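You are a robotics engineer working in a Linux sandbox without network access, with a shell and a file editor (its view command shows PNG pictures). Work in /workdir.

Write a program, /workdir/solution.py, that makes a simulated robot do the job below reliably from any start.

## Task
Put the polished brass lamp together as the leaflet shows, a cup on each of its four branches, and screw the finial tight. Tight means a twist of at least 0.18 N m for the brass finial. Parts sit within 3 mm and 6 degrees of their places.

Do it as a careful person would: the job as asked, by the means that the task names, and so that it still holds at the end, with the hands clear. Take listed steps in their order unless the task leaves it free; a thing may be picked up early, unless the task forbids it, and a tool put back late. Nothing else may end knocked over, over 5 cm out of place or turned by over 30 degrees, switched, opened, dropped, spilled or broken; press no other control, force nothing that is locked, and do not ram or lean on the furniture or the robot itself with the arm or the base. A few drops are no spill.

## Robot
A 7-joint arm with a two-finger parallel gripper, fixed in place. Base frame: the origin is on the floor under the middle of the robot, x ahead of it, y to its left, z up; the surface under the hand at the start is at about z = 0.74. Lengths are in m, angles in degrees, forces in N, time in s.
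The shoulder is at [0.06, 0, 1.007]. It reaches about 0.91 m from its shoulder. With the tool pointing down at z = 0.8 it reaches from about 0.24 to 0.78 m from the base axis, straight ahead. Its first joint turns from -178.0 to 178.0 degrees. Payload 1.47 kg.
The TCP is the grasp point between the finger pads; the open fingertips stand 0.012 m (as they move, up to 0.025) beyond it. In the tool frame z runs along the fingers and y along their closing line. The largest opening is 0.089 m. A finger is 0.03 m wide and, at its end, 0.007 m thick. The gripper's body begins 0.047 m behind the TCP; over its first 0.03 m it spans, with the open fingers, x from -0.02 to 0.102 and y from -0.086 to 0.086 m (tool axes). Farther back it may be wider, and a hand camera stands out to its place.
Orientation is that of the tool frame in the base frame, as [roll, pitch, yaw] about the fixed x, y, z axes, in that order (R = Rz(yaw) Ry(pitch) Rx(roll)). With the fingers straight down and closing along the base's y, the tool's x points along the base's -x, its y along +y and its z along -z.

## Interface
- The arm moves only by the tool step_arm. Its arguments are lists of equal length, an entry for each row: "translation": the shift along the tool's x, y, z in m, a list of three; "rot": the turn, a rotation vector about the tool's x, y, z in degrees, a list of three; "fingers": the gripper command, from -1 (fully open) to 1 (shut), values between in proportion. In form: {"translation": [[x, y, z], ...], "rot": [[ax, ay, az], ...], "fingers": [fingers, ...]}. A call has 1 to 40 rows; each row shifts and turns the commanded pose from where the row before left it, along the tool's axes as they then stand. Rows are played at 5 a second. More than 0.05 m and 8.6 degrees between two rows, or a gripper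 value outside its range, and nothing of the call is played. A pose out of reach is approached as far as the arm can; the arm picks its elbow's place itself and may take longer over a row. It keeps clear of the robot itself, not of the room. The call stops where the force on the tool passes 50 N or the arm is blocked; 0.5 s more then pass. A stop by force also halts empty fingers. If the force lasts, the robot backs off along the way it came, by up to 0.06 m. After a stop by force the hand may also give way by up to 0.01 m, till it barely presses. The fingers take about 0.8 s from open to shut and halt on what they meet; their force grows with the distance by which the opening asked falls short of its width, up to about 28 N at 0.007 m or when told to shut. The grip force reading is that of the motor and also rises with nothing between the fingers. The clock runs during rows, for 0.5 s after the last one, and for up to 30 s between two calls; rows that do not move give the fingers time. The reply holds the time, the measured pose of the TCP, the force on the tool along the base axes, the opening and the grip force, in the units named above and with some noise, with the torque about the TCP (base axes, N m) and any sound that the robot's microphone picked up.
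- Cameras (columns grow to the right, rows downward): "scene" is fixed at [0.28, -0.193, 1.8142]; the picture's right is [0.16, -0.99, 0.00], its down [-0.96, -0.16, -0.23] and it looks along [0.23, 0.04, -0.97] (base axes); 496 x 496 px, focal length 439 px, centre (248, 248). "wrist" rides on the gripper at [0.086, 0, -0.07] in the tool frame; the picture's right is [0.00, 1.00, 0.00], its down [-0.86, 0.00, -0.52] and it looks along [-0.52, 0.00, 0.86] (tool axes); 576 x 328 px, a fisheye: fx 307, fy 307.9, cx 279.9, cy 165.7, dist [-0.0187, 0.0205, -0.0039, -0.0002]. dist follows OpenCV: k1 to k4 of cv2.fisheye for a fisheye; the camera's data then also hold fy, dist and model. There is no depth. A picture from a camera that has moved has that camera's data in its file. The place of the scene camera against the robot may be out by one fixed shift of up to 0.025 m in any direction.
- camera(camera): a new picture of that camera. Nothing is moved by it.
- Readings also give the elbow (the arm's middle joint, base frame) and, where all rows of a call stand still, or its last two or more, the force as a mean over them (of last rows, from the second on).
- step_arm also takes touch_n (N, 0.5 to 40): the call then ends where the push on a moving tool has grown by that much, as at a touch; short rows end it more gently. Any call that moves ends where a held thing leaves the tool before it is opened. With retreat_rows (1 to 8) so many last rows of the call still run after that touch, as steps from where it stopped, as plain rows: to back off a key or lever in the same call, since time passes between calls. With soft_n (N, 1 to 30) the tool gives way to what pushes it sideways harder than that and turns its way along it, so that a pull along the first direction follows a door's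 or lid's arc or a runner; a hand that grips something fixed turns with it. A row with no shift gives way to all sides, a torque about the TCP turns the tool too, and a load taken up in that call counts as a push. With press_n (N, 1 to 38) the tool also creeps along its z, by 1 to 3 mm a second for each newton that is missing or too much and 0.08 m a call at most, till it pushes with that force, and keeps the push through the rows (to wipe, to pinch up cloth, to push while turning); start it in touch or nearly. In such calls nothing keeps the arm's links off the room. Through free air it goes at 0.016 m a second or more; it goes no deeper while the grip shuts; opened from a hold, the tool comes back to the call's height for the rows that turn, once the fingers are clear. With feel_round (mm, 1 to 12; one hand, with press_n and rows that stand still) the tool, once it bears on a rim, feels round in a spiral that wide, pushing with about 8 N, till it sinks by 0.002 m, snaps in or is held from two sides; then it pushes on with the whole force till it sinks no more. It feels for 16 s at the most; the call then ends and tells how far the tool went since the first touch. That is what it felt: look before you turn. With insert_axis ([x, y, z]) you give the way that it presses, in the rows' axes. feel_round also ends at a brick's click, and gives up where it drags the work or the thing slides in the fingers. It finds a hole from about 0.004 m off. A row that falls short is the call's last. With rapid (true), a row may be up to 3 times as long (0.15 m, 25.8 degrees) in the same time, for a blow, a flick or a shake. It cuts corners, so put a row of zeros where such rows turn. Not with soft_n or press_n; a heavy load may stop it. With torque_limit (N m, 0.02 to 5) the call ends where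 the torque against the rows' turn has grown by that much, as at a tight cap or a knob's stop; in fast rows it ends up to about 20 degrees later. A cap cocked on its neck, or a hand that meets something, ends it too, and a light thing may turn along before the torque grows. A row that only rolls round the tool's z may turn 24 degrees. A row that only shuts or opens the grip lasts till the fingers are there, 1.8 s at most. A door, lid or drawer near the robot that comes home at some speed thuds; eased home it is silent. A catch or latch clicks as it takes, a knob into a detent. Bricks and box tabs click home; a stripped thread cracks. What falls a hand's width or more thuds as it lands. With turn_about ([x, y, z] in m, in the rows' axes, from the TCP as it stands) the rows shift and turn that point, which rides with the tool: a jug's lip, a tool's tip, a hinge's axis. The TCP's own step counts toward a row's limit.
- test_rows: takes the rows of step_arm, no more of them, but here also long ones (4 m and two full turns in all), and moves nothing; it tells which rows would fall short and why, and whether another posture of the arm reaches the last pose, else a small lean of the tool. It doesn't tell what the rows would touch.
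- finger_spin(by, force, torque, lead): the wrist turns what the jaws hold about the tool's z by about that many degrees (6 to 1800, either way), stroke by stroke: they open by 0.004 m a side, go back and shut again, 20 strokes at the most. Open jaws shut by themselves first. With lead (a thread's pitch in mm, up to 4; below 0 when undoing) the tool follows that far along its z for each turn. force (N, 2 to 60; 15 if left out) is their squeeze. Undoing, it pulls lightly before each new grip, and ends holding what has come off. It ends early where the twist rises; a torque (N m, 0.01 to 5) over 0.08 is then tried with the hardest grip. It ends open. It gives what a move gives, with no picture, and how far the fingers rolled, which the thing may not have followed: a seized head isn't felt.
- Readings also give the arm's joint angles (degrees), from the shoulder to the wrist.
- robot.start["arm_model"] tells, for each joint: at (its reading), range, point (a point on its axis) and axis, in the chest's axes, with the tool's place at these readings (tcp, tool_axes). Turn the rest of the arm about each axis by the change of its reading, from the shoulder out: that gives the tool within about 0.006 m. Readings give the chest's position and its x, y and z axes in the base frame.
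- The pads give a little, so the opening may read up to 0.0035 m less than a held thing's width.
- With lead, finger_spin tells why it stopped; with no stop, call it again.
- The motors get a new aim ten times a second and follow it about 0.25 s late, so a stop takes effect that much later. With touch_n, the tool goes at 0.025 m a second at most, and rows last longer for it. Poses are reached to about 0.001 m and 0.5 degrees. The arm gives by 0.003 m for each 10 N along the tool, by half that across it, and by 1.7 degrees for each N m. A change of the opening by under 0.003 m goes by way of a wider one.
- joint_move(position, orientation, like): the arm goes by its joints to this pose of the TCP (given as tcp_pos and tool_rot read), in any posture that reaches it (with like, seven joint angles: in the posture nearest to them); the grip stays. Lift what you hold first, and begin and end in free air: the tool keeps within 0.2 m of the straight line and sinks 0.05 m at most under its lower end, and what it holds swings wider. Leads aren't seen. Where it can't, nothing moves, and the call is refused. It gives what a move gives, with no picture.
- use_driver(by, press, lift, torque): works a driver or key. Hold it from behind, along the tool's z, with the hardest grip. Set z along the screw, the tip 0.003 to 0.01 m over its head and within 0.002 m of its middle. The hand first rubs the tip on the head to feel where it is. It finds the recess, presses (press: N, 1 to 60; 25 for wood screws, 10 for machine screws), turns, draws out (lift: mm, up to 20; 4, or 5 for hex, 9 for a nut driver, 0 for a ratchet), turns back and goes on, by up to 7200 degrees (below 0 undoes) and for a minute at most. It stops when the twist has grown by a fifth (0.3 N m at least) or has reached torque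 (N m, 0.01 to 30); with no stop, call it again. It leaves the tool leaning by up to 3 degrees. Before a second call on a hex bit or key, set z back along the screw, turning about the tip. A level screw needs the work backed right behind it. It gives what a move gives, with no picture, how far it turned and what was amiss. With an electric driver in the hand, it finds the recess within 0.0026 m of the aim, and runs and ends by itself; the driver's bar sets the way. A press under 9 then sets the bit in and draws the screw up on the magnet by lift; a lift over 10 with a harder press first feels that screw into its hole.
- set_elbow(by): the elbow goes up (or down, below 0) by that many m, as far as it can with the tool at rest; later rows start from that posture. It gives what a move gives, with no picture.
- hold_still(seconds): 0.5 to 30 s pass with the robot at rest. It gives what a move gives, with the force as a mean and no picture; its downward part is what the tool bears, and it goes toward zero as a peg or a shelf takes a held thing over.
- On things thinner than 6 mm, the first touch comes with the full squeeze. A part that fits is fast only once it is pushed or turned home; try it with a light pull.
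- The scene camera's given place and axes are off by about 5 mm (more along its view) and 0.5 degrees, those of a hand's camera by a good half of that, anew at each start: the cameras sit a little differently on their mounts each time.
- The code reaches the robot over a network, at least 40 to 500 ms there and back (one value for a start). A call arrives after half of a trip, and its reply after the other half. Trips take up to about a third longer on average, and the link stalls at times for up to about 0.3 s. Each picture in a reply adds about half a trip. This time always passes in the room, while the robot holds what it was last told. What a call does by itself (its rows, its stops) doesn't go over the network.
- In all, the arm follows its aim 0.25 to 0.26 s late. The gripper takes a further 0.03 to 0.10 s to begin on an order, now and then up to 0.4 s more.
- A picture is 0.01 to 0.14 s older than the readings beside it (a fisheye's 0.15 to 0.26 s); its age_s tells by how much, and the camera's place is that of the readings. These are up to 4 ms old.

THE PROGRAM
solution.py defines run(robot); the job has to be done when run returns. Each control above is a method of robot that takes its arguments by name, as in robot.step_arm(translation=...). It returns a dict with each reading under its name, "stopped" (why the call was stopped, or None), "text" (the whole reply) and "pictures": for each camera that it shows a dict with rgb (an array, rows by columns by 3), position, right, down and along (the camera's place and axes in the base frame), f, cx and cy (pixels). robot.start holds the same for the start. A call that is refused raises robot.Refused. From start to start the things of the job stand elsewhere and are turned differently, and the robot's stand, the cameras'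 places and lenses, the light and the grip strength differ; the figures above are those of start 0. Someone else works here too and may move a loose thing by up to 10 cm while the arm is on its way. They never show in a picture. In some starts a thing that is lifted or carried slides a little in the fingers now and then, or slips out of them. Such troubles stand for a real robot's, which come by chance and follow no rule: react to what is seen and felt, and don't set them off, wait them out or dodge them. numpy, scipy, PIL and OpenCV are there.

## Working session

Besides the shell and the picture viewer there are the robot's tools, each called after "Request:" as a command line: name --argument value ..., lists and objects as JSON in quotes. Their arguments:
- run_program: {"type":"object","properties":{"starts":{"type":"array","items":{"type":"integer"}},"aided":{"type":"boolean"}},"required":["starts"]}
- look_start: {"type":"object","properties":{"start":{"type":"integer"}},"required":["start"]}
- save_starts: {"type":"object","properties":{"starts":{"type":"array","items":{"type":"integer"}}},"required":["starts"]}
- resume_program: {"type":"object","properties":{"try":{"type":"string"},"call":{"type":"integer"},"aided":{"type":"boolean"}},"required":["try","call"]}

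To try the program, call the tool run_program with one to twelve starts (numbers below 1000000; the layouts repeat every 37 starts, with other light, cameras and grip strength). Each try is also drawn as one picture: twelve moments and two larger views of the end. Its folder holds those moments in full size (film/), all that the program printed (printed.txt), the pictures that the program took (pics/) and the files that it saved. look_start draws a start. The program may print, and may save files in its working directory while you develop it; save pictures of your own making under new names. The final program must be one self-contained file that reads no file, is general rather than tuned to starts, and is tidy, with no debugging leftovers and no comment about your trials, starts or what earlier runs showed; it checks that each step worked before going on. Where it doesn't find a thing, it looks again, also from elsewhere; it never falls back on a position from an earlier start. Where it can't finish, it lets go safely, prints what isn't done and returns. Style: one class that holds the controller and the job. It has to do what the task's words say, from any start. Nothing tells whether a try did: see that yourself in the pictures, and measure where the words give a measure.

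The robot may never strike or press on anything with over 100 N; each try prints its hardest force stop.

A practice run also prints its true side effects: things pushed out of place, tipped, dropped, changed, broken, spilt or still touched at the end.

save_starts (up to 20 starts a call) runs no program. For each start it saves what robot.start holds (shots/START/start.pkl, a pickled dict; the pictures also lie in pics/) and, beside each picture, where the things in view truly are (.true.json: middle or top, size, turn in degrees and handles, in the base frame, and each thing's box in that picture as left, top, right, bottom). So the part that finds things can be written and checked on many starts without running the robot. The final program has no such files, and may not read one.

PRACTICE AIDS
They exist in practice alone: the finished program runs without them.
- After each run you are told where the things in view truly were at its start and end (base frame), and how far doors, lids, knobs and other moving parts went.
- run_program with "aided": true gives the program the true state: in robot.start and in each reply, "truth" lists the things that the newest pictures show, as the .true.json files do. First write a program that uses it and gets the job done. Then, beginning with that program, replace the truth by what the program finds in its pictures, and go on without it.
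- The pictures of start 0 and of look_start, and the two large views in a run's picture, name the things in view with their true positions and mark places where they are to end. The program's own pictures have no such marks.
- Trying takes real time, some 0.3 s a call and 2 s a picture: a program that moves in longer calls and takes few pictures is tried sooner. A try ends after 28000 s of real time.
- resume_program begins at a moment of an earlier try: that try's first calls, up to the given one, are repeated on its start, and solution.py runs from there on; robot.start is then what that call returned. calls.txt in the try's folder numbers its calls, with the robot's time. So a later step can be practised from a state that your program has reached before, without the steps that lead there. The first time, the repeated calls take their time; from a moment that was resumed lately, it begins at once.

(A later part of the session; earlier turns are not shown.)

```bash
cd /workdir; cat w/src/f_arm.py w/src/g_plan.py
```

```text
# ---------------------------------------------------------------- the hand and the arm

OPEN = 0.0886
SHOULDER = np.array([0.06, 0, 1.007])
EASY_RANGE = np.array([[-160, -105, -90, 36, -120, -60, -160], [160, 110, 90, 200, 120, 160, 160]])


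def fingertip(width):
    """How far the fingertips stand beyond the TCP at an opening."""
    return 0.012 + 0.055 * (np.sqrt(1 - (0.6448 - (OPEN - width) / 0.11) ** 2) - 0.7643)


def finger_mesh(width):
    y, z = width / 2 / MM, fingertip(width) / MM
    finger = loft([[(-15.5, y, h), (15.5, y, h), (15.5, y + thick, h), (-15.5, y + thick, h)]
                   for h, thick in [(z - 65, 24), (z - 42, 13), (z - 22, 11), (z - 18, 7), (z - 1, 6.5)]])
    return joined([finger, placed(finger, turn(Z, 180))])


def hand_boxes(width, opened):
    """Boxes (low and high corner; y stands for both sides) that hold the hand while it goes between two openings."""
    y, wide, z = width / 2 / MM, opened / 2 / MM, fingertip(width) / MM
    return MM * np.array([[(-15.5, y + 1.5, z - 20), (15.5, wide + 7, z)],
                          [(-16, y + 1.5, z - 42), (16, wide + 13, z - 20)],
                          [(-20, y, -47), (20, wide + 28, z - 42)],
                          [(-25, -99, -120), (25, max(wide + 47, 57), -42)],
                          [(-45, -99, -155), (45, 62, -62)],
                          [(-63, -99, -125), (0, 45, -75)],
                          [(20, -99, -135), (108, 28, -56)]])


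def hand_corners(boxes):
    return np.array([c for low, high in boxes for c in itertools.product((low[0], high[0]), (-high[1], high[1]), (low[2], high[2]))])


def hand_gap(tool, boxes, points):
    """Distance from the hand to the nearest of some points."""
    x, y, z = tool[:3, :3].T @ points.T - (tool[:3, 3] @ tool[:3, :3])[:, None]
    y = abs(y)
    near = (x > -0.075) & (x < 0.12) & (y < 0.105) & (z > -0.165) & (z < 0.04)
    low, high = boxes.transpose(1, 2, 0)[..., None]
    squares = sum((np.clip(c[near], a, b) - c[near]) ** 2 for c, a, b in zip((x, y, z), low, high))
    return np.sqrt(squares.min(initial=1))


def arm_gap(bones, tree):
    """Distance from the forearm and the wrist, given by the points that join them, to the table and to a point tree."""
    points = np.linspace(bones[:, :-1], bones[:, 1:], 8).reshape(-1, 3)
    return min(points[:, 2].min() - TABLE, tree.query(points, distance_upper_bound=0.08)[0].min()) - 0.062


def make_arm(start):
    """The arm's kinematics in the base frame."""
    model, chest = start['arm_model'], pose(np.transpose(start['chest axes']), start['chest position'])
    return Record(at=np.array(model['at']), limits=np.transpose(model['range']), points=apply(chest, model['point']),
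                  axes=unit(model['axis'] @ chest[:3, :3].T), tool=chest @ pose(np.transpose(model['tool_axes']), model['tcp']))


def forward(arm, q):
    """Joint axes, points on them, and the tool's axes and place, for rows of joint angles."""
    R, p, axes, points = np.tile(np.eye(3), (len(q), 1, 1)), np.zeros((len(q), 3)), [], []
    for k in range(7):
        axes.append(R @ arm.axes[k])
        points.append(R @ arm.points[k] + p)
        by = Rotation.from_rotvec(axes[k] * np.radians(q[:, k:k + 1] - arm.at[k])).as_matrix()
        R, p = by @ R, points[k] + dot(by, (p - points[k])[:, None])
    return np.stack(axes, 1), np.stack(points, 1), R @ arm.tool[:3, :3], R @ arm.tool[:3, 3] + p


def postures(arm, tools):
    """Elbow-up postures for tool poses: their strain (infinite if out of reach), joint angles and outer bones."""
    tools = np.array(tools)
    q = np.array([[c[0], 20, 0, 100, 0, 60, -c[5]] for c in map(polar, tools)])
    give = np.array([1, 1, 0.02, 1, 1, 1, 1])
    for _ in range(24):
        axes, points, R, p = forward(arm, q)
        twist = Rotation.from_matrix(tools[:, :3, :3] @ R.transpose(0, 2, 1)).as_rotvec()
        error = np.c_[tools[:, :3, 3] - p, 0.2 * twist]
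        if norm(error).max() < MM:
            break
        J = np.concatenate([np.cross(axes, p[:, None] - points), 0.2 * axes], 2)
        pull = np.linalg.solve(J.transpose(0, 2, 1) @ (J * give[:, None]) + 1e-4 * np.eye(6), error[..., None])
        step = np.degrees(give * (J @ pull)[..., 0])
        q = np.clip(q + step / np.maximum(abs(step).max(1, keepdims=True) / 25, 1), *arm.limits)
    spare = np.minimum(q - EASY_RANGE[0], EASY_RANGE[1] - q).min(1)
    strain = (np.clip(30 - spare, 0, None) / 30) ** 2 + 0.5 * np.exp(-(q[:, 5] / 20) ** 2)
    back = tools[:, :3, 3, None] - tools[:, :3, 2, None] * [0.247, 0.15]
    return (np.where((norm(error) < MM) & (spare > 0), strain, np.inf), q,
            np.concatenate([points[:, [3, 5]], back.transpose(0, 2, 1)], 1))


def polar(T):
    """A tool pose as azimuth, radius and height about the shoulder, two tilts, and the spin about its own axis."""
    p = T[:3, 3] - SHOULDER
    R = turn(Z, -heading(p))[:3, :3] @ T[:3, :3]
    tilt = unit(np.array([R[1, 2], -R[0, 2], 0])) * (180 - lean(R))
    return np.array([heading(p), norm(p[:2]), p[2], *tilt[:2], heading(turn(-tilt)[:3, :3] @ R[:, 0])])


def from_polar(azimuth, radius, height, roll, pitch, spin):
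    return (shift(SHOULDER) @ turn(Z, azimuth) @ shift([radius, 0, height])
            @ turn([roll, pitch, 0]) @ turn(Z, spin) @ turn(X, 180))


def within_reach(T):
    """The pose itself, or the first one toward the robot that leaves the elbow bent."""
    for _ in range(40):
        wrist = T[:3, 3] - 0.247 * T[:3, 2] - SHOULDER
        along = wrist @ T[:3, 2]
        if np.hypot(along, norm(wrist - along * T[:3, 2]) - 0.076) < 0.632:
            break
        T = shift(-0.01 * unit(wrist * [1, 1, 0])) @ T
    return T


def straight(A, B, step=0.04, angle=7.0):
    """Poses from A (left out) to B along a line."""
    distance, between = apart(A, B)
    count = int(max(distance / step, between / angle)) + 1
    rotation = rotation_vector(inverse(A) @ B)
    return [shift(t * (B - A)[:3, 3]) @ A @ turn(rotation, t) for t in np.arange(1, count + 1) / count]


def swing(A, B):
    """Poses from A (left out) to B round the robot; the wrist never spins through its far side."""
    a, b = polar(A), polar(B)
    count = int(max(abs(b - a) / (4, 0.03, 0.03, 5, 5, 7))) + 1
    return [within_reach(from_polar(*a + t * (b - a))) for t in np.arange(1, count) / count] + [B]


# ---------------------------------------------------------------- planning

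SLIDING_PITCHES = (-42, -49)
YAWS = [turn(Z, a) for a in range(0, 360, 15)]


def make_hold(kind, grip, in_tool):
    """A part in the fingers: its pose in the tool frame, and the room that the hand takes up."""
    boxes = hand_boxes(grip.width, grip.opened)
    return Record(kind=kind, grip=grip, pose=in_tool, boxes=boxes, corners=hand_corners(boxes))


def pitch(hold):
    """How far the hand leans over the upright part; the camera is on top where it is positive."""
    return np.degrees(np.arctan2(hold.pose[0, 2], -hold.pose[2, 2]))


def pitched(hold, angle):
    """The hold after the hand has pivoted about the pads' contact to a pitch."""
    return make_hold(hold.kind, hold.grip, turn(Y, pitch(hold) - angle, apply(hold.pose, hold.grip.contact)) @ hold.pose)


def tool_at(hold, goal, above):
    """The tool pose that has the held part a height above its goal."""
    up = goal.base.pose[:3, 2] if goal.travel else Z
    return shift(up * above) @ goal.base.pose @ goal.offset @ inverse(hold.pose)


def pivot_height(hold, goal):
    """The lowest height over its seat at which the rod, sticking through a part, is still short of the palm."""
    return goal.travel - hold.grip.contact[2] - apply(hold.pose, hold.grip.contact)[2] - 0.047 + 15 * MM


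def rise(tool, points, level):
    """Poses from a tool pose (left out) upward until points that ride with the tool are all above a level."""
    by = max(level - apply(tool, points)[:, 2].min(), 0)
    return [within_reach(T) for T in straight(tool, shift(Z * by) @ tool, 0.03)]


def laden(hold):
    return np.r_[hold.corners, apply(hold.pose, hold.kind.shell)]


def way_out(tool, hold):
    """Poses that draw the open fingers off a part and above whatever stands on the table."""
    back = tool @ shift(-Z * 0.04)
    return straight(tool, back, 0.02) + rise(back, hold.corners, TABLE + 0.068)


def route_cost(world, tools, hold, loaded=False):
    """Cost of passing through tool poses; infinite where they are out of reach or too near anything."""
    gap = 1
    for tool in tools:
        gap = min(gap, hand_gap(tool, hold.boxes, world.points))
        if loaded:
            gap = min(gap, world.tree.query(apply(tool @ hold.pose, hold.kind.shell[::3]), distance_upper_bound=0.02)[0].min() - 2 * MM)
        if gap < 1.5 * MM or apply(tool, hold.corners)[:, 2].min() < TABLE + 0.8 * MM:
            return np.inf
    strain, _, bones = postures(world.arm, tools)
    if arm_gap(bones, world.tree) < 5 * MM:
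        return np.inf
    return strain.max() + 1.5 * max(1 - gap / 0.008, 0) ** 2


def grasp_options(part):
    """Cost, grip and tool poses (the firmest first) for each direction from which a part may be taken."""
    axis = part.pose[:3, 2]
    for grip in part.kind.grips:
        if not part.kind.round:
            lines = [part.pose[:3, :3] @ grip.closing]
        elif abs(axis[2]) > 0.8:
            lines = [unit(np.cross(axis, turn(Z, a)[:3, 0])) for a in range(0, 180, 15)]
        else:
            lines = [unit(np.cross(axis, Z))]
        for y in (sign * line for line in lines for sign in (1, -1) if abs(line[2]) < 0.5):
            z, tilts = unit(y[2] * y - Z), (0, 10, -10, 20, -20, 28, -28, 35, -35, 42, -42, 50, 58)
            offsets = list(itertools.product((1, 0.75, 0.55, 0.4), (0, 8, -8, 12, -12)[:5 if grip.cost else 3]))
            if grip.approach is not None:
                z = part.pose[:3, :3] @ grip.approach
                z, tilts, offsets = -np.sign(z[2]) * z, [0] * int(abs(z[2]) > 0.85), [(1, 0), (0.85, 0), (0.7, 0)]
            square = pose(np.transpose([np.cross(y, z), y, z]), apply(part.pose, grip.contact))
            blind = not part.kind.round and square[:3, 0] @ part.pose[:3, 0] < -0.7
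            for tilt in tilts:
                tools = [((side / 15) ** 2 + 1.5 * (1 - share), square @ turn(Y, tilt)
                          @ shift([(side if tilt >= 0 else -side) * MM, 0, max(share * grip.depth, 2.5 * MM) - fingertip(grip.width)]))
                         for share, side in offsets]
                yield grip.cost + abs(tilt) / 100 + (tilt / 50) ** 2 + 0.7 * blind, grip, tools


def grasps(world, part):
    """The grasps that fit between a part's neighbours and are within reach, the best first."""
    near = world.points[norm(world.points - part.pose[:3, 3]) < 0.3]
    own, found = apply(part.pose, part.kind.points[::2]), []
    for cost, grip, tools in grasp_options(part):
        hold = make_hold(part.kind, grip, None)
        for extra, tool in tools:
            if (apply(tool, hold.corners)[:, 2].min() > TABLE + 0.9 * MM and hand_gap(tool, hold.boxes, own) > 0.3 * MM
                    and (gap := hand_gap(tool, hold.boxes, near)) > 1.5 * MM):
                hold.pose = inverse(tool) @ part.pose
                found.append(Record(tool=tool, hold=hold, cost=cost + extra + max(1 - gap / 0.008, 0) + abs(polar(tool)[5]) / 500))
                break
    for grasp, strain in zip(found, postures(world.arm, [g.tool for g in found])[0] if found else []):
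        grasp.cost += strain + sum(2 for T in world.failed if np.less(apart(T, grasp.tool), (0.03, 25)).all())
    return sorted((g for g in found if g.cost < np.inf), key=lambda g: g.cost)


def plan_placing(world, hold, goals):
    """The best way to bring a held part to one of some goals and get the hand clear again, or None."""
    options = [Record(goal=goal, pitch=angle, last=pitched(hold, angle) if angle else hold, cost=goal.cost + 0.4 * bool(angle))
               for goal in goals for angle in (None, *goal.pitches) if not (goal.travel and hold.grip.cost)]
    options = [o for o in options if hand_gap(tool_at(o.last, o.goal, 0), hold.boxes, world.points) > 1.5 * MM]
    if not options:
        return None
    seats = [tool_at(o.last, o.goal, 0) for o in options]
    for option, seat, strain in zip(options, seats, postures(world.arm, seats)[0]):
        option.cost += abs(polar(seat)[5]) / 500 + ((180 - lean(seat)) / 90) ** 2
        option.least = option.cost + strain
    best = None
    for option in sorted(options, key=lambda o: o.least)[:12]:
        if option.least > (best.cost - 0.1 if best else 1e9):
            break
        goal, last = option.goal, option.last
        standoff, seat = tool_at(hold, goal, goal.travel + goal.standoff), tool_at(last, goal, 0)
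        option.way_in = rise(standoff, laden(hold), world.level)[::-1] + [standoff]
        level = max(pivot_height(hold, goal), 0) if option.pitch else 0
        turning = [tool_at(pitched(hold, a), goal, level) for a in np.linspace(pitch(hold), pitch(last), 5)]
        out = way_out(seat, hold)
        down = straight(standoff, turning[0], 0.02) + turning + straight(turning[-1], seat, 0.03)
        option.cost += max(route_cost(world, option.way_in, hold, True),
                           route_cost(world, down + out + rise(out[-1], hold.corners, world.level), hold))
        if option.cost < (best.cost if best else np.inf):
            best = option
    return best


def plan_transfer(world, part, goals):
    """The best grasp of a part from which it can be brought to one of some goals, or None."""
    best, placings = None, {}
    for grasp in grasps(world, part):
        if best and grasp.cost > best.cost - 0.5:
            break
        hold = grasp.hold
        key = tuple(np.round(hold.pose[:3, 2 * part.kind.round:] * ([20] * (3 - 2 * part.kind.round) + [400])).flat)
        if key not in placings:
            placings[key] = plan_placing(world, hold, goals)
        if placings[key] is None or best and grasp.cost + placings[key].cost > best.cost:
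            continue
        out, grasp.placing = way_out(grasp.tool, hold), placings[key]
        grasp.way_in = rise(out[-1], hold.corners, world.level)[::-1] + out[-1:]
        lift = rise(grasp.tool, laden(hold), world.level)
        grasp.cost += grasp.placing.cost + 0.5 * max(route_cost(world, out + grasp.way_in, hold),
                                                     route_cost(world, lift[1:], hold, True))
        if grasp.cost < (best.cost if best else np.inf):
            best = grasp
    return best


def make_goal(base, offset, travel=0.0, standoff=0.03, pitches=(), cost=0):
    """A pose for a part, given relative to a base part; it is reached by a travel straight down."""
    return Record(base=base, offset=offset, travel=travel, standoff=standoff, pitches=pitches, cost=cost)


def lamp_goals(lamp, name):
    """The places on the lamp, as it stands, where a part of this name may go."""
    taken = [part.goal for part in lamp if part.name == name]
    if name == 'branch':
        ring = next(part for part in lamp if part.name == 'branch ring')
        sockets = [turn(Z, a) @ shift([SOCKET, 0, 0.02]) for a in range(0, 360, 90)]
        load = sum(goal.offset[:3, 0] for goal in taken)
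        return [make_goal(ring, socket, PEG, 0.045, cost=1.5 * (norm(load + socket[:3, 0]) > 1.2))
                for socket in sockets if not any(np.allclose(socket, goal.offset) for goal in taken)]
    if name == 'cup':
        return [make_goal(part, shift(CUP_SEAT) @ yaw, PIN, 0.04) for part in lamp
                if part.name == 'branch' and not any(g.base is part for g in taken) for yaw in YAWS]
    seat = FOOT_TOP + sum(KINDS[n].height for n in STEPS[:STEPS.index(name)] if n != 'branch')
    radial = heading(lamp[0].pose[:3, 3] - SHOULDER)
    return [make_goal(lamp[0], shift(Z * seat) @ yaw, ROD_TOP - seat, 0.02, () if name == 'finial' else SLIDING_PITCHES,
                      cost=(name == 'branch ring') * (((heading(yaw[:, 0]) - radial) % 90 - 45) / 45) ** 2) for yaw in YAWS]


def in_place(part):
    """The pose that a part has when it sits on its base: a round one at its present turn, a branch drooping a little."""
    aim = part.goal.base.pose @ part.goal.offset
    return aim @ (turn(Z, heading((inverse(aim) @ part.pose)[:, 0])) if part.kind.round else turn(Y, 3))


def spinning_pose(arm, finial):
    """The most upright tool pose within reach that has the finial between the pads."""
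    grip = finial.kind.grips[0]
    middle = apply(finial.pose, grip.contact)
    upright = shift(middle + Z * (fingertip(grip.width) - grip.depth)) @ turn(Z, heading(middle - SHOULDER)) @ turn(X, 180)
    tools = [turn(upright[:3, 1], angle, middle) @ upright for angle in np.arange(0, 12, 1.5)]
    return tools[np.isfinite(postures(arm, tools)[0]).argmax()]


def lamp_to_come(lamp, name):
    """The lamp as it will stand once the parts of a name are on it, with its crown at two turns."""
    parts = list(lamp)
    for step in STEPS[len(lamp) - 1:STEPS.index(name) + STEPS.count(name)]:
        goal = lamp_goals(parts, step)[0]
        parts.append(make_part(step, goal.base.pose @ goal.offset, goal))
    return parts + [make_part(part.name, turn(Z, 45, lamp[0].pose[:3, 3]) @ part.pose)
                    for part in parts[len(lamp):] if part.name in ('branch', 'cup')]


def table_goals(world, outline, rest):
    """Free places within an outline on the table where a part may be left at rest; a lying one had best point outward."""
    spots = level_grid(np.arange(0, 0.7, 0.02), np.arange(-0.6, 0.7, 0.02), TABLE).reshape(-1, 3)
    spots = spots[(spots[:, :2] @ outline[:, :2].T + outline[:, 2] < -0.02).all(1)]
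    room = cKDTree(world.points[:, :2]).query(spots[:, :2])[0]
    cost = np.clip(0.13 - room, 0, 1) * 20 + (norm((spots - SHOULDER)[:, :2]) - 0.43) ** 2 * 60
    goals = []
    for _ in range(3):
        spot, yaws = spots[cost.argmin()], range(0, 360, 30)
        for T in (shift(spot) @ turn(Z, a) @ rest for a in yaws):
            goals.append(make_goal(Record(pose=T), pose(), cost=cost.min() + norm(T[:2, 2]) - T[:2, 2] @ unit(spot[:2])))
        cost[norm(spots - spot) < 0.08] = np.inf
    return goals


def make_world(arm, things, fixtures, failed=()):
    """What the hand must keep clear of, the level above all of it, and grasps that have not worked."""
    points = np.concatenate([apply(t.pose, t.kind.shell) for t in things] + fixtures)
    return Record(arm=arm, points=points, tree=cKDTree(points), level=points[:, 2].max() + 0.02, failed=failed)
```

```bash
cd /workdir; sed -n 1,330p w/src/h_job.py
```

```text
# ---------------------------------------------------------------- the job

class LampJob:
    """The robot's controller and the job. A step that did not work raises RuntimeError."""

    def __init__(self, robot):
        self.robot = robot
        self.arm = make_arm(robot.start)
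        self.fingers = -1.0
        self.grey = None
        self.mount = np.zeros(7)
        self.lamp, self.loose, self.fixtures, self.failed = [], [], [], []
        self.outline = None
        self.held = None
        self.tight = False
        self.moves = Counter()
        self.read(robot.start)

    # ------------------------------------------------------------ moving

    def read(self, reply):
        self.tool = pose(Rotation.from_euler('xyz', reply['tool_rot'], degrees=True).as_matrix(), reply['tcp_pos'])
        self.width, self.force = reply['grip_width'], np.array(reply['contact_force'])
        self.joints, self.elbow = reply['joint angles'], reply['elbow']
        return reply

    def play(self, steps, **options):
        """Play rows given as poses relative to the tool. Tells why they were stopped."""
        reply = self.read(self.robot.step_arm(
            translation=[s[:3, 3].tolist() for s in steps], rot=[rotation_vector(s).tolist() for s in steps],
            fingers=[self.fingers] * len(steps), **options))
        if self.held and not self.holding():
            raise RuntimeError(f'the {self.held.name} has slipped out of the fingers')
        return reply['stopped'] or ''

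    def move(self, poses, **options):
        """Take the tool through poses. False if a touch (touch_n) ended the move early."""
        end = poses[-1]
        while poses:
            path = [self.tool]
            for T in poses:
                path += straight(path[-1], T, 0.048, 8.4)
            played, poses = path[:41], path[41:]
            stop = self.play([inverse(a) @ b for a, b in zip(played, played[1:])], **options)
            if 'as much as was asked' in stop:
                return False
            if 'left the tool' in stop:
                poses = path[1 + np.argmin([np.dot(apart(self.tool, T), (200, 1)) for T in played[:-1]]):]
            elif stop:
                raise RuntimeError(stop)
        if np.greater(apart(self.tool, end), (0.02, 5)).any():
            raise RuntimeError('the arm fell short of its aim')
        return True

    def trim(self, aim):
        """Take out what is left of the arm's error at a pose."""
        for _ in range(3):
            if np.less(apart(self.tool, aim), (0.35 * MM, 0.35)).all():
                break
            self.move([aim])

    def grip(self, width):
        self.fingers = float(np.clip(1 - 2 * width / OPEN, -1, 1))
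        self.play([pose()])

    def holding(self):
        return self.held is not None and self.width > 0.5 * self.held.hold.grip.width

    def world(self, skip=None, lamp=None):
        return make_world(self.arm, without((lamp or self.lamp) + self.loose, [skip]), self.fixtures, self.failed)

    def climb(self):
        """Rise to the level at which the hand and its load are above everything."""
        points = laden(self.held.hold) if self.held else hand_corners(hand_boxes(0, self.width))
        self.move(rise(self.tool, points, self.world().level))
        sag = postures(self.arm, [self.tool])[2][0, 0, 2] - self.elbow[2]
        if sag > 0.025:
            self.read(self.robot.set_elbow(by=sag))

    def travel(self, way_in):
        self.climb()
        if abs(self.joints[2]) > 90:
            self.home()
        self.move(swing(self.tool, way_in[0]) + way_in[1:])

    def home(self):
        """Rise high over the table and take up the plain elbow-up posture there."""
        self.move(straight(self.tool, within_reach(shift(Z * max(1.13 - self.tool[2, 3], 0)) @ self.tool)))
        azimuth = float(np.clip(polar(self.tool)[0], -52, 78))
        home = from_polar(azimuth, 0.46, 0.123, 0, 0, 0)
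        try:
            self.read(self.robot.joint_move(position=home[:3, 3].tolist(), orientation=[180, 0, azimuth],
                                            like=postures(self.arm, [home])[1][0].tolist()))
        except self.robot.Refused:
            self.move(swing(self.tool, home))

    # ------------------------------------------------------------ seeing

    def picture(self):
        time.sleep(0.3)
        return self.robot.camera(camera='wrist')['pictures']['wrist'], placed(finger_mesh(self.width), self.tool)

    def view(self, picture, fingers):
        view = make_view(picture, self.grey, fingers)
        set_mount(view, self.mount)
        return view

    def look(self):
        return self.view(*self.picture())

    def tour(self, stations):
        """Views from a row of poses high over the table."""
        self.fingers, shots = -1.0, []
        for station in stations:
            self.move(swing(self.tool, within_reach(station)))
            shots.append(self.picture())
        if self.grey is None:
            self.grey = table_colour([picture for picture, _ in shots])
        return [self.view(*shot) for shot in shots]

    def table_views(self, middle, span):
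        """Views of a sector of the table: of its near part on the way out and of its far part on the way back."""
        azimuths = np.linspace(max(middle - span, -95), min(middle + span, 115), span // 12 + 1)
        azimuths = azimuths[::-1] if polar(self.tool)[0] > middle else azimuths
        return self.tour([from_polar(a, 0.46, 0.083, 0, 0, 0) for a in azimuths]
                         + [from_polar(a, 0.52, 0.07, 0, -38, 0) for a in azimuths[::-1]])

    def lamp_views(self):
        """Views from all round the top of the lamp."""
        azimuth, radius = polar(self.lamp[0].pose)[:2]
        height = self.world().level + 0.02 - SHOULDER[2]
        spins = sorted((-135, -45, 45, 135), reverse=bool(polar(self.tool)[5] > 0))
        return self.tour([from_polar(azimuth, radius, height, 0, 0, spin) for spin in spins])

    def bodies(self, skip):
        """Faces of the lamp's parts and of the held one, which may hide others."""
        parts = without(self.lamp + ([self.held] if self.held else []), skip)
        return [apply(part.pose, part.kind.mesh.faces) for part in parts]

    def track(self, parts, views, slack, reaches=(9, 5, 3, 2)):
        """Refit some parts of the lamp as one body. Tells how well and with how much edge the views bear them out."""
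        mesh, others = assembly(parts), self.bodies(parts)
        T = fit(mesh, pose(), views, slack, reaches, others, pivot=parts[0].pose[:3, 3])
        for part in parts:
            part.pose = T @ part.pose
        return agreement(mesh, T, views, others)

    def crown(self):
        """The ring, which may turn on the rod, and what it carries."""
        return [part for part in self.lamp if part.name in ('branch ring', 'branch', 'cup')]

    def find_crown(self, views):
        """Find the crown at whatever turn it stands; an uneven load may tip it a little."""
        if crown := self.crown():
            for part in crown:
                part.pose = in_place(part)
            mesh, others, centre = assembly(crown), self.bodies(crown), crown[0].pose[:3, 3]
            widest = 45 if len(crown) == 1 else 180
            angle = max(range(-widest, widest, 3),
                        key=lambda a: agreement(mesh, turn(Z, a, centre), views, others)[0] - abs(a) / 20000)
            for part in crown:
                part.pose = turn(Z, angle, centre) @ part.pose
            tip = 1.5 if 1 < len(crown) < 5 else 0.01
            self.track(crown, views, (0.7, 0.7, tip / 3, tip, tip, 3), (8, 5, 3, 2))

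    def find_lamp(self, views):
        """Refit the lamp where it was or where a wide disc of brass is seen, whichever fits best."""
        results, poses = [], [part.pose for part in self.lamp]
        for place in [poses[0][:3, 3]] * bool(self.mount.any()) + list(large_discs(views)):
            for part, T in zip(self.lamp, poses):
                part.pose = shift(place - poses[0][:3, 3]) @ T
            close = best_views(views, place + 0.05 * Z)
            quality = self.track(self.lamp, close, (10, 10, 0.01, 0.01, 0.01, 0.01), (12, 8, 5, 3, 2))[0]
            results.append((quality, [part.pose for part in self.lamp]))
        quality, poses = max(results, key=lambda r: r[0])
        for part, T in zip(self.lamp, poses):
            part.pose = T
        if quality < 0.2:
            raise RuntimeError('the lamp is not to be seen')

    def calibrate(self, views):
        """Find how the camera sits on its mount, from views of the bare foot and its rod."""
        for reach in (12, 8, 5, 3, 2, 2):
            self.mount = calibrate(self.mount, [(self.lamp[0], views)], reach)
        for view in views:
            set_mount(view, self.mount)

    def survey(self, wide):
        """Find the lamp, the rack, the leaflet and every loose part."""
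        if not self.mount.any():
            self.lamp = [make_part('foot', shift(Z * TABLE))]
            self.find_lamp(self.table_views(10, 70 if wide else 35))
        views = self.table_views(polar(self.lamp[0].pose)[0], 85 if wide else 60)
        leaflet = find_leaflet(views)
        for view in views:
            cover(view, leaflet, 4)
        self.fixtures = [cloud(leaflet, 0.012), cloud(ROBOT_BASE, 0.02)]
        self.find_lamp(views)
        if not self.mount.any():
            self.calibrate(views + self.lamp_views())
        elif len(self.lamp) > 1:
            self.inspect()
        self.fixtures.append(cloud(find_rack(views), 4 * MM))
        for view in views:
            cover(view, assembly(self.lamp), 3)
        wanted = self.missing()
        self.loose = name_parts(list(find_parts(views, sorted(set(wanted)))), wanted)
        if self.outline is None and len(self.loose) > 3:
            self.outline = ConvexHull([part.pose[:2, 3] for part in self.loose]).equations

    def sight(self, part, reaches):
        """Refit a loose part in a new picture."""
        view, others = self.look(), self.bodies([part])
        part.pose = settle(part.kind, part.pose, [view], others, reaches)
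        if agreement(part.kind.mesh, part.pose, [view], others)[0] < 0.2:
            raise RuntimeError(f'the {part.name} is not where it was seen')

    def find_in_hand(self, view):
        """Refit the held part. False if the view does not bear it out."""
        part = self.held
        part.pose, quality = refit_held(part.hold, self.tool, view, self.bodies([part]))
        part.hold.pose = inverse(self.tool) @ part.pose
        return quality > 0.2

    def sight_work(self, goal):
        """Refit the held part and the place on the lamp that it is to go to, in one picture."""
        view = self.look()
        held = self.find_in_hand(view)
        quality, length = self.track(self.lamp, [view], (3, 3, 0.01, 0.01, 0.01, 0.01))
        if quality < 0.2 and length > 300:
            raise RuntimeError('the lamp is not where it was seen')
        if goal.base is not self.lamp[0]:
            self.track(self.crown(), [view], (0.5, 0.5, 0.01, 0.2, 0.2, 1.5))
        if goal.base.name == 'branch':
            self.track([goal.base], [view], (0.3, 0.3, 0.3, 0.5, 0.7, 1.5), (4, 3, 2))
        return held

    def seated(self, part, views):
        """Refit a part of the lamp, and note whether the views show it and whether it is askew. True if it sits well."""
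        aim, fits = in_place(part), []
        for height in (0, THREAD) if part.name in ('branch', 'finial') else (0,):
            part.pose = shift(Z * height) @ aim
            fits.append((self.track([part], views, (0.7, 0.7, 3, 2, 2, 3 if 'branch' in part.name else 0.05))[0], part.pose))
        quality, part.pose = max(fits, key=lambda f: f[0])
        part.seen = quality > 0.24
        part.askew = np.greater(apart(aim, part.pose), (3 * MM, 8 if 'branch' in part.name else 6)).any()
        if part.name not in OUTER_PARTS or not part.seen:
            part.pose = in_place(part)
        return part.seen and not part.askew

    def inspect(self):
        """Look the lamp over and strike off the parts that are not there. True if all are."""
        self.climb()
        views, count = self.lamp_views(), len(self.lamp)
        self.track(self.lamp, views, (3, 3, 0.01, 0.01, 0.01, 0.01))
        self.find_crown(views)
        for part in self.lamp[1:]:
            if part.name in OUTER_PARTS or not part.seen:
                self.seated(part, views)
        self.lamp[1:] = [part for part in self.lamp[1:] if part.seen and part.goal.base.seen]
        return len(self.lamp) == count

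    def confirm(self):
        if not self.inspect():
            raise RuntimeError('a part is not seen in its place on the lamp')

    # ------------------------------------------------------------ handling

    def pick(self, part, grasp):
        """Take a part by a planned grasp and lift it. False if a close look calls for a new plan."""
        hold = grasp.hold
        self.fingers = float(1 - 2 * hold.grip.opened / OPEN)
        self.failed.append(grasp.tool)
        self.travel(grasp.way_in)
        self.sight(part, (12, 8, 5, 3, 2))
        aim = part.pose @ inverse(hold.pose)
        if np.greater(apart(aim, grasp.tool), (0.008, 12)).any():
            self.failed.pop()
            return False
        if not self.move(way_out(aim, hold)[-2::-1] + [aim @ shift(-Z * 4 * MM)], touch_n=5):
            raise RuntimeError(f'the hand met something on its way to the {part.name}')
        self.sight(part, (6, 4, 3, 2))
        aim = part.pose @ inverse(hold.pose)
        self.trim(aim @ shift(-Z * 2 * MM))
        self.move([aim], touch_n=5)
        self.grip(0)
        in_tool = inverse(self.tool) @ part.pose
        hold.pose = shift(-Y * apply(in_tool, hold.grip.contact)) @ in_tool
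        if not 0.85 * hold.grip.width - 2 * MM < self.width < hold.grip.width + 4.5 * MM:
            raise RuntimeError(f'the fingers did not close on the {part.name}')
        self.held, self.loose, self.lamp = part, without(self.loose, [part]), without(self.lamp, [part])
        part.hold, part.goal, part.origin, part.seen, part.askew = hold, None, part.pose, False, False
        self.tight &= part.name != 'finial'
        self.move(straight(self.tool, shift(Z * 0.024) @ self.tool, 0.01))
        self.climb()
        if not self.find_in_hand(self.look()):
            raise RuntimeError(f'the {part.name} is not in the fingers as planned')
        self.failed.pop()
        return True

    def height_over(self, goal):
        """How far the held part is above its goal."""
        return self.tool[2, 3] - tool_at(self.held.hold, goal, 0)[2, 3]

    def engage(self, goal):
        """Start the held part on the rod, or push it home on a pin or in a socket, feeling for the way where needed."""
        part, hover = self.held, goal.travel + 4 * MM
        if not self.sight_work(goal):
            raise RuntimeError(f'the {part.name} is not in the fingers as it was')
        self.move([tool_at(part.hold, goal, goal.travel + 0.02)])
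        if free := self.move(straight(self.tool, tool_at(part.hold, goal, hover), 5 * MM), touch_n=3):
            self.sight_work(goal)
            self.trim(tool_at(part.hold, goal, hover))
            free = self.move(straight(self.tool, shift(-Z * 11 * MM) @ self.tool, 3 * MM), touch_n=3)
        start, on_rod = self.tool[:2, 3], goal.base is self.lamp[0]
        good, enough = (goal.travel - 4 * MM,) * 2 if on_rod else (3 * MM, 0.4 * goal.travel)
        if free and not on_rod:
            self.lower(goal, -0.01)
        if self.height_over(goal) > good:
            self.play([pose()] * 3, press_n=4, feel_round=3, insert_axis=(-self.tool[2, :3]).tolist())
            if not on_rod and good < self.height_over(goal) < goal.travel - 3 * MM:
                self.lower(goal, -0.01)
        return -9 * MM < self.height_over(goal) < enough and norm(self.tool[:2, 3] - start) < 5.5 * MM

    def lower(self, goal, height, touch=4):
        """Slide the held part down to a height over its goal, giving way to side forces, or until it bears."""
        line, stalls, weight = self.tool[:2, 3], 0, self.held.kind.weight
        while (above := self.height_over(goal)) > height + 0.7 * MM and stalls < 2:
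            side = self.force[:2]
            if norm(side) > 1.5:
```

```bash
cd /workdir; sed -n '331,$p' w/src/h_job.py; cat w/debug.py; cat w/ev.sh w/build.sh
```

```text
                line = self.tool[:2, 3] + np.clip(side * 0.2 * MM, -MM, MM)
            near = above < 0.012
            aim = tool_at(self.held.hold, goal, max(height, above - 6 * MM) if near else max(height, above - 0.03, 0.008))
            aim[:2, 3] = line
            free = self.move(straight(self.tool, aim, 2.5 * MM if near else 0.01), touch_n=touch + weight)
            bears = not free or self.force[2] > touch
            if bears and self.height_over(goal) < 3 * MM or self.force[2] > touch + 6:
                break
            stalls += self.height_over(goal) > above - MM

    def pivot(self, goal, last):
        """Swing the hand about the pads to a pitch while the rod holds the part upright, so that the rod passes the palm."""
        hold = self.held.hold
        level = max(pivot_height(hold, goal), 0)
        self.lower(goal, level, 12)
        if (short := level - self.height_over(goal)) > 3 * MM:
            self.move([shift(Z * short) @ self.tool])
        contact, axis = apply(self.tool @ hold.pose, hold.grip.contact), self.tool[:3, 1]
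        angle = last - pitch(hold)
        beyond = angle + np.sign(angle) * (0.5 + np.degrees(1.8 * MM / hold.kind.height))
        angles = [*np.linspace(0, beyond, int(abs(beyond) / 4) + 2)[1:], angle]
        self.move([turn(axis, a, contact) @ self.tool for a in angles])
        self.held.hold = pitched(hold, last)

    def tighten(self, finial):
        """Screw the finial down from above until it takes the twist."""
        aim = spinning_pose(self.arm, finial)
        self.fingers = 1 - 2 * 0.06 / OPEN
        self.travel([within_reach(shift(Z * height) @ aim) for height in (0.07, 0.05, 0.03, 0.015)])
        view = self.look()
        self.track(self.lamp, [view], (3, 3, 0.01, 0.01, 0.01, 0.01))
        if agreement(finial.kind.mesh, finial.pose, [view], self.bodies([finial]))[0] < 0.15:
            raise RuntimeError('the finial is not where it was seen')
        aim = spinning_pose(self.arm, finial)
        if not self.move(straight(self.tool, aim, 0.01), touch_n=5):
            raise RuntimeError('the hand met something on its way to the finial')
        self.trim(aim)
        for _ in range(5):
            reply = self.read(self.robot.finger_spin(by=1800, force=20, torque=0.3, lead=1.25))
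            self.tight = 'rose to the torque' in (reply['stopped'] or '')
            if self.tight:
                break
        self.grip(0.06)
        self.confirm()

    def let_go(self):
        """Open the fingers and draw the hand back."""
        part, self.held = self.held, None
        part.pose = self.tool @ part.hold.pose
        self.grip(part.hold.grip.opened)
        self.move(straight(self.tool, self.tool @ shift(-Z * 0.04), 0.02))
        return part

    def set_on_table(self, goal):
        part = self.held
        self.find_in_hand(self.look())
        self.trim(tool_at(part.hold, goal, 0.016))
        self.lower(goal, -0.012, 2)
        self.loose.append(self.let_go())
        part.pose = rested(part.kind, part.pose)

    def set_on_lamp(self, goal, last_pitch):
        part = self.held
        part.goal = goal
        for _ in range(3):
            if self.engage(goal):
                break
            self.move(straight(self.tool, shift(Z * (goal.travel + goal.standoff - self.height_over(goal))) @ self.tool, 0.01))
        else:
            raise RuntimeError(f'the {part.name} does not go on')
        try:
            if last_pitch:
                self.pivot(goal, last_pitch)
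            if goal.base is self.lamp[0]:
                self.lower(goal, -7 * MM)
        finally:
            self.lamp.append(self.let_go())
            part.pose = in_place(part)
        part.seen = part.name not in ('branch', 'finial') and self.seated(part, [self.look()])
        if not part.seen:
            self.confirm()

    def place(self, placing):
        """Bring the held part to the goal of a planned placing and leave it there."""
        self.travel(placing.way_in)
        if placing.goal.travel:
            self.set_on_lamp(placing.goal, placing.pitch)
        else:
            self.set_on_table(placing.goal)

    def put_down(self):
        """Leave the held part on the table: upright if the hand allows it, at worst where it was taken."""
        part, world = self.held, self.world()
        part.goal = None
        for rest in part.kind.rests:
            if placing := plan_placing(world, part.hold, table_goals(world, self.outline, rest)):
                return self.place(placing)
        goal = make_goal(Record(pose=part.origin), pose())
        self.place(Record(goal=goal, way_in=rise(tool_at(part.hold, goal, 0.03), laden(part.hold), world.level)[::-1]))

    # ------------------------------------------------------------ the steps

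    def missing(self):
        names = list(STEPS)
        for part in self.lamp[1:]:
            names.remove(part.name)
        return names

    def transfer(self, part, goals):
        """Set about bringing a part to one of some goals. False if there is no way to."""
        world = self.world(skip=part)
        grasp = plan_transfer(world, part, goals)
        if grasp and self.pick(part, grasp):
            if placing := plan_placing(world, part.hold, goals):
                self.place(placing)
            else:
                self.put_down()
        return grasp is not None

    def relocate(self, part):
        """Move a part to a free spot within easy reach; a round one is set more upright if the hand allows it."""
        if self.moves[part.name] > 2 * STEPS.count(part.name):
            return False
        world, now = self.world(part, lamp_to_come(self.lamp, 'cup')), nearest_rest(part.kind, part.pose)
        rests = [rest for rest in part.kind.rests if rest is now or part.kind.round and lean(rest) < lean(now)]
        moved = any(self.transfer(part, table_goals(world, self.outline, rest)) for rest in rests)
        self.moves[part.name] += moved
        return moved

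    def free_socket(self, part):
        """Move a branch on the lamp that keeps the hand from mounting another one. False if none is in the way."""
        mounted = [other for other in self.lamp if other.name == part.name == 'branch']
        bare = without(self.lamp, mounted)
        grasp = mounted and plan_transfer(self.world(part, bare), part, lamp_goals(bare, 'branch'))
        if not grasp:
            return False

        def clear(T):
            return norm(apply(T, CUP_SEAT) - apply(grasp.placing.way_in[-1], -0.03 * Z)) > 0.15

        sockets = [goal for goal in lamp_goals(self.lamp, 'branch') if clear(goal.base.pose @ goal.offset)]
        return any(self.transfer(other, sockets) or self.relocate(other) for other in mounted if not clear(other.pose))

    def make_way(self):
        """Move the parts that the growing lamp would put out of reach."""
        for part in [part for part in self.loose if part.name in STEPS[STEPS.index('branch'):]]:
            world = self.world(part, lamp_to_come(self.lamp, part.name))
            if not plan_transfer(world, part, [make_goal(Record(pose=part.pose), pose())]):
                self.relocate(part)

    def put_on(self, part):
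        return self.transfer(part, lamp_goals(self.lamp, part.name))

    def mount_part(self, name):
        """Put a part of this name on the lamp, or else move it or a neighbour so that this can be done."""
        parts = sorted((part for part in self.loose if part.name == name), key=lambda part: -norm(part.pose[:2, 3]))
        if not parts:
            return self.search_lamp(name)
        lying = [part for part in parts if lean(part.pose) > 45]
        gaps = [(min(apart(other.pose, part.pose)[0] for part in parts), other) for other in without(self.loose, parts)]
        ways = ([(way, part) for part in lying for way in (self.put_on, self.free_socket, self.relocate)]
                + [(way, part) for way in (self.put_on, self.relocate, self.free_socket) for part in without(parts, lying)]
                + [(self.relocate, other) for gap, other in sorted(gaps, key=lambda g: g[0]) if gap < 0.17 and other.name])
        if not any(way(part) for way, part in ways):
            raise RuntimeError(f'there is no way to take the {name}')

    def search_lamp(self, name):
        """Look whether a part that is not on the table is on the lamp after all."""
        count, goals = len(self.lamp), lamp_goals(self.lamp, name)[::len(YAWS) if KINDS[name].round else 1]
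        self.lamp += [make_part(name, goal.base.pose @ goal.offset, goal) for goal in goals]
        self.inspect()
        if len(self.lamp) <= count:
            raise RuntimeError(f'no {name} is to be seen')

    def unfinished(self):
        """The parts on the lamp that have yet to be set straight or screwed down."""
        return [part for part in self.lamp if part.name in OUTER_PARTS and part.askew or part.name == 'finial' and not self.tight]

    def finish(self, part):
        """Screw the finial tight, or take a branch or a cup off and put it on afresh."""
        part.retries += 1
        if part.name == 'finial':
            self.tighten(part)
        elif load := [other for other in self.lamp[1:] if other.goal.base is part]:
            self.relocate(load[0])
        elif not self.transfer(part, lamp_goals(without(self.lamp, [part]), part.name)):
            self.relocate(part)

    def clear_hand(self):
        """Get the hand empty and above everything."""
        if self.holding():
            self.climb()
            self.put_down()
        elif self.held:
            part, self.held = self.held, None
            if part.goal:
                part.pose = part.goal.base.pose @ part.goal.offset
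                self.lamp.append(part)
        if self.lamp and self.tool[2, 3] < 1.04:
            if self.fingers > 0.99:
                self.grip(self.width + 0.012)
            self.move(straight(self.tool, self.tool @ shift(-Z * 0.03), 0.02))
            self.climb()
        self.home()

    def run(self):
        troubles, known = 0, False
        for _ in range(80):
            try:
                if not known:
                    self.clear_hand()
                    if troubles > 6:
                        break
                    self.survey(wide=troubles % 2 == 0 and troubles > 0)
                    if len(self.crown()) < 2:
                        self.make_way()
                    known = True
                elif parts := [part for part in self.unfinished() if part.retries < 3]:
                    self.finish(parts[0])
                elif missing := self.missing():
                    self.mount_part(missing[0])
                    troubles *= len(self.missing()) == len(missing)
                elif (known := self.inspect()) and all(part.retries >= 3 for part in self.unfinished()):
                    break
            except (RuntimeError, self.robot.Refused) as trouble:
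                print('Trouble:', trouble)
                troubles, known = troubles + 1, False
        left = [f'{name} not on the lamp' for name in self.missing()] + [f'{part.name} not fast' for part in self.unfinished()]
        print('Not done: ' + ', '.join(left) if left else 'The lamp is assembled.')


def run(robot):
    LampJob(robot).run()


# ---- development hooks
import os, pickle
np.set_printoptions(precision=4, suppress=True, linewidth=200)
LOG = []
def _t(job): return f'{job.t:6.1f}'
def _pp(T): return f'{(T[:3,3]*1e3).round(1)} ln{lean(T):.1f} hd{heading(T[:,0]):.0f}'
_read = LampJob.read
def read(self, reply):
    self.t = reply['t']; self.last = reply
    if 'rolled' in reply['text'] or 'twist' in reply['text']: print('      spin', reply['t'], reply['stopped'], reply['tcp_pos'], reply['text'][-160:].replace(chr(10),' '))
    if reply.get('heard'): print('      heard', reply['heard'], reply['t'])
    return _read(self, reply)
LampJob.read = read
_play = LampJob.play
def play(self, steps, **o):
    s = _play(self, steps, **o)
    if o or s or norm(self.force[:2]) > 2.5: print('     ', _t(self), 'play', len(steps), ' '.join(f'{k}={v:.1f}' for k, v in o.items() if k != 'insert_axis'), (self.tool[:3, 3] * 1e3).round(1), 'F', self.force, 'T', self.last['wrist_torque'], 'w', self.width, s[11:48])
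    return s
LampJob.play = play
_picture = LampJob.picture
def picture(self):
    time.sleep(0.3)
    r = self.robot.camera(camera='wrist'); self.truth = r.get('truth'); self.npic = getattr(self, 'npic', -1) + 1
    self.note = dict(n=self.npic, t=self.t, tool=self.tool, width=self.width, pic=r['pictures']['wrist'], truth=self.truth, marks=[]); LOG.append(self.note)
    return r['pictures']['wrist'], placed(finger_mesh(self.width), self.tool)
LampJob.picture = picture
def _truth(self, part):
    if not getattr(self, 'truth', None): return ''
    c = apply(part.pose, part.kind.middle); t = min(self.truth, key=lambda t: norm(t['centre'] - c) + (part.name.split()[-1] not in t['name']))
    return f"| true {t['name']} d{((c - t['centre']) * 1e3).round(1)} tilt {t['tilt']}"
_agreement = agreement
def agreement(*a, **k):
    global LASTQ
    LASTQ = _agreement(*a, **k); ALLQ.append(int(100 * LASTQ[0])); return LASTQ
ALLQ = []
def hook(name, say):
    f = getattr(LampJob, name)
    def g(self, *a, **k):
        del ALLQ[:]; before = [p.pose for p in self.lamp]; r = 'EXC'; c0 = time.process_time()
        try:
            r = f(self, *a, **k); return r
        finally:
            try:
                if hasattr(self, 'note'): self.note['marks'].append((name, [(p.name, p.pose) for p in self.lamp + self.loose + ([self.held] if self.held else [])]))
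                print('  ', _t(self), f'#{getattr(self, "npic", -1)}', name, say(self, r, *a), 'EXC' if isinstance(r, str) else '')
            except Exception as e: print('hook', name, repr(e))
    setattr(LampJob, name, g)
hook('sight', lambda s, r, p, *a: f'{p.name} {_pp(p.pose)} q{ALLQ} {_truth(s, p)}')
hook('find_in_hand', lambda s, r, *a: f'{(apply(s.held.hold.pose, s.held.hold.grip.contact)*1e3).round(1)} pitch {pitch(s.held.hold):.1f} roll {np.degrees(s.held.hold.pose[1,2]):.1f} w{s.width} q{ALLQ[0]}>{max(ALLQ)} {_truth(s, s.held)}')
_track = LampJob.track
hook('track', lambda s, r, parts, *a: f'{parts[0].name}+{len(parts)-1} {_pp(parts[0].pose)} q{r[0]:.2f} len{r[1]:.0f} {_truth(s, parts[0])}')
hook('seated', lambda s, r, p, *a: f'{p.name} {r} q{ALLQ} off {((p.pose-in_place(p))[:3,3]*1e3).round(1)} {apart(p.pose,in_place(p))[1]:.1f} {_truth(s, p)}')
hook('tighten', lambda s, r, *a: f'{s.tight} {a[0].askew}')
hook('calibrate', lambda s, r, *a: f'{s.mount[:3]*1e3} {np.degrees(s.mount[3:6])} {s.mount[6]:.4f} foot {_pp(s.lamp[0].pose)}')
hook('find_crown', lambda s, r, *a: f'q{ALLQ[::3]}' if len(ALLQ) < 40 else '')
hook('survey', lambda s, r, *a: '; '.join(f"{p.name} {apply(p.pose,p.kind.middle)[0]*1e3:.0f},{apply(p.pose,p.kind.middle)[1]*1e3:.0f} {lean(p.pose):.0f} q{getattr(p,'quality',0)*100:.0f}" for p in s.loose))
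hook('engage', lambda s, r, g: f'{r} depth {(g.travel - s.height_over(g))*1e3:.1f}')
hook('lower', lambda s, r, g, *a: f'above {s.height_over(g)*1e3:.1f} F {s.force}')
hook('pivot', lambda s, r, *a: f'w {s.width} F {s.force}')
_climb = LampJob.climb
def climb(self):
    _climb(self); sag = postures(self.arm, [self.tool])[2][0, 0, 2] - self.elbow[2]
    if sag > 0.015: print('      sag', round(sag, 3), np.round(self.last['joint angles']))
LampJob.climb = climb
_pick = LampJob.pick
def pick(self, part, grasp):
    print('==', _t(self), 'PICK', part.name, _pp(part.pose), f'grip {grasp.hold.grip.width*1e3:.0f} pitch {pitch(grasp.hold):.0f} cost {grasp.cost:.2f}', polar(grasp.tool).round(2))
    return _pick(self, part, grasp)
LampJob.pick = pick
_place = LampJob.place
def place(self, pl):
    print('  ', _t(self), 'PLACE', 'lamp' if pl.goal.travel else 'table', _pp(pl.goal.base.pose @ pl.goal.offset), getattr(pl, 'pitch', ''), f'cost {getattr(pl, "cost", -1):.2f}', polar(pl.way_in[-1]).round(2))
    return _place(self, pl)
LampJob.place = place
def run(robot):
    job = LampJob(robot)
    try: job.run()
    finally:
        pickle.dump(dict(log=LOG, mount=job.mount, grey=job.grey), open('log.pkl', 'wb'))
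        print('time', job.t, 'cpu', round(time.process_time()), '\n' + '.\n' * 30)
#!/bin/bash
# ev.sh RUN  : main events
grep "Trouble\|Not done\|assembled\|seated.*False\|heard\|PLACE table\|feel_round\|tighten\|sag\|$2zzzz" runs/$1/printed.txt | sed 's/  */ /g' | cut -c1-${3:-150}
#!/bin/bash
cd /workdir; cat w/src/[a-h]_*.py > solution.py; [ "$1" = final ] || cat w/debug.py >> solution.py; python -c "import ast;ast.parse(open('solution.py').read())" && wc -l solution.py
```

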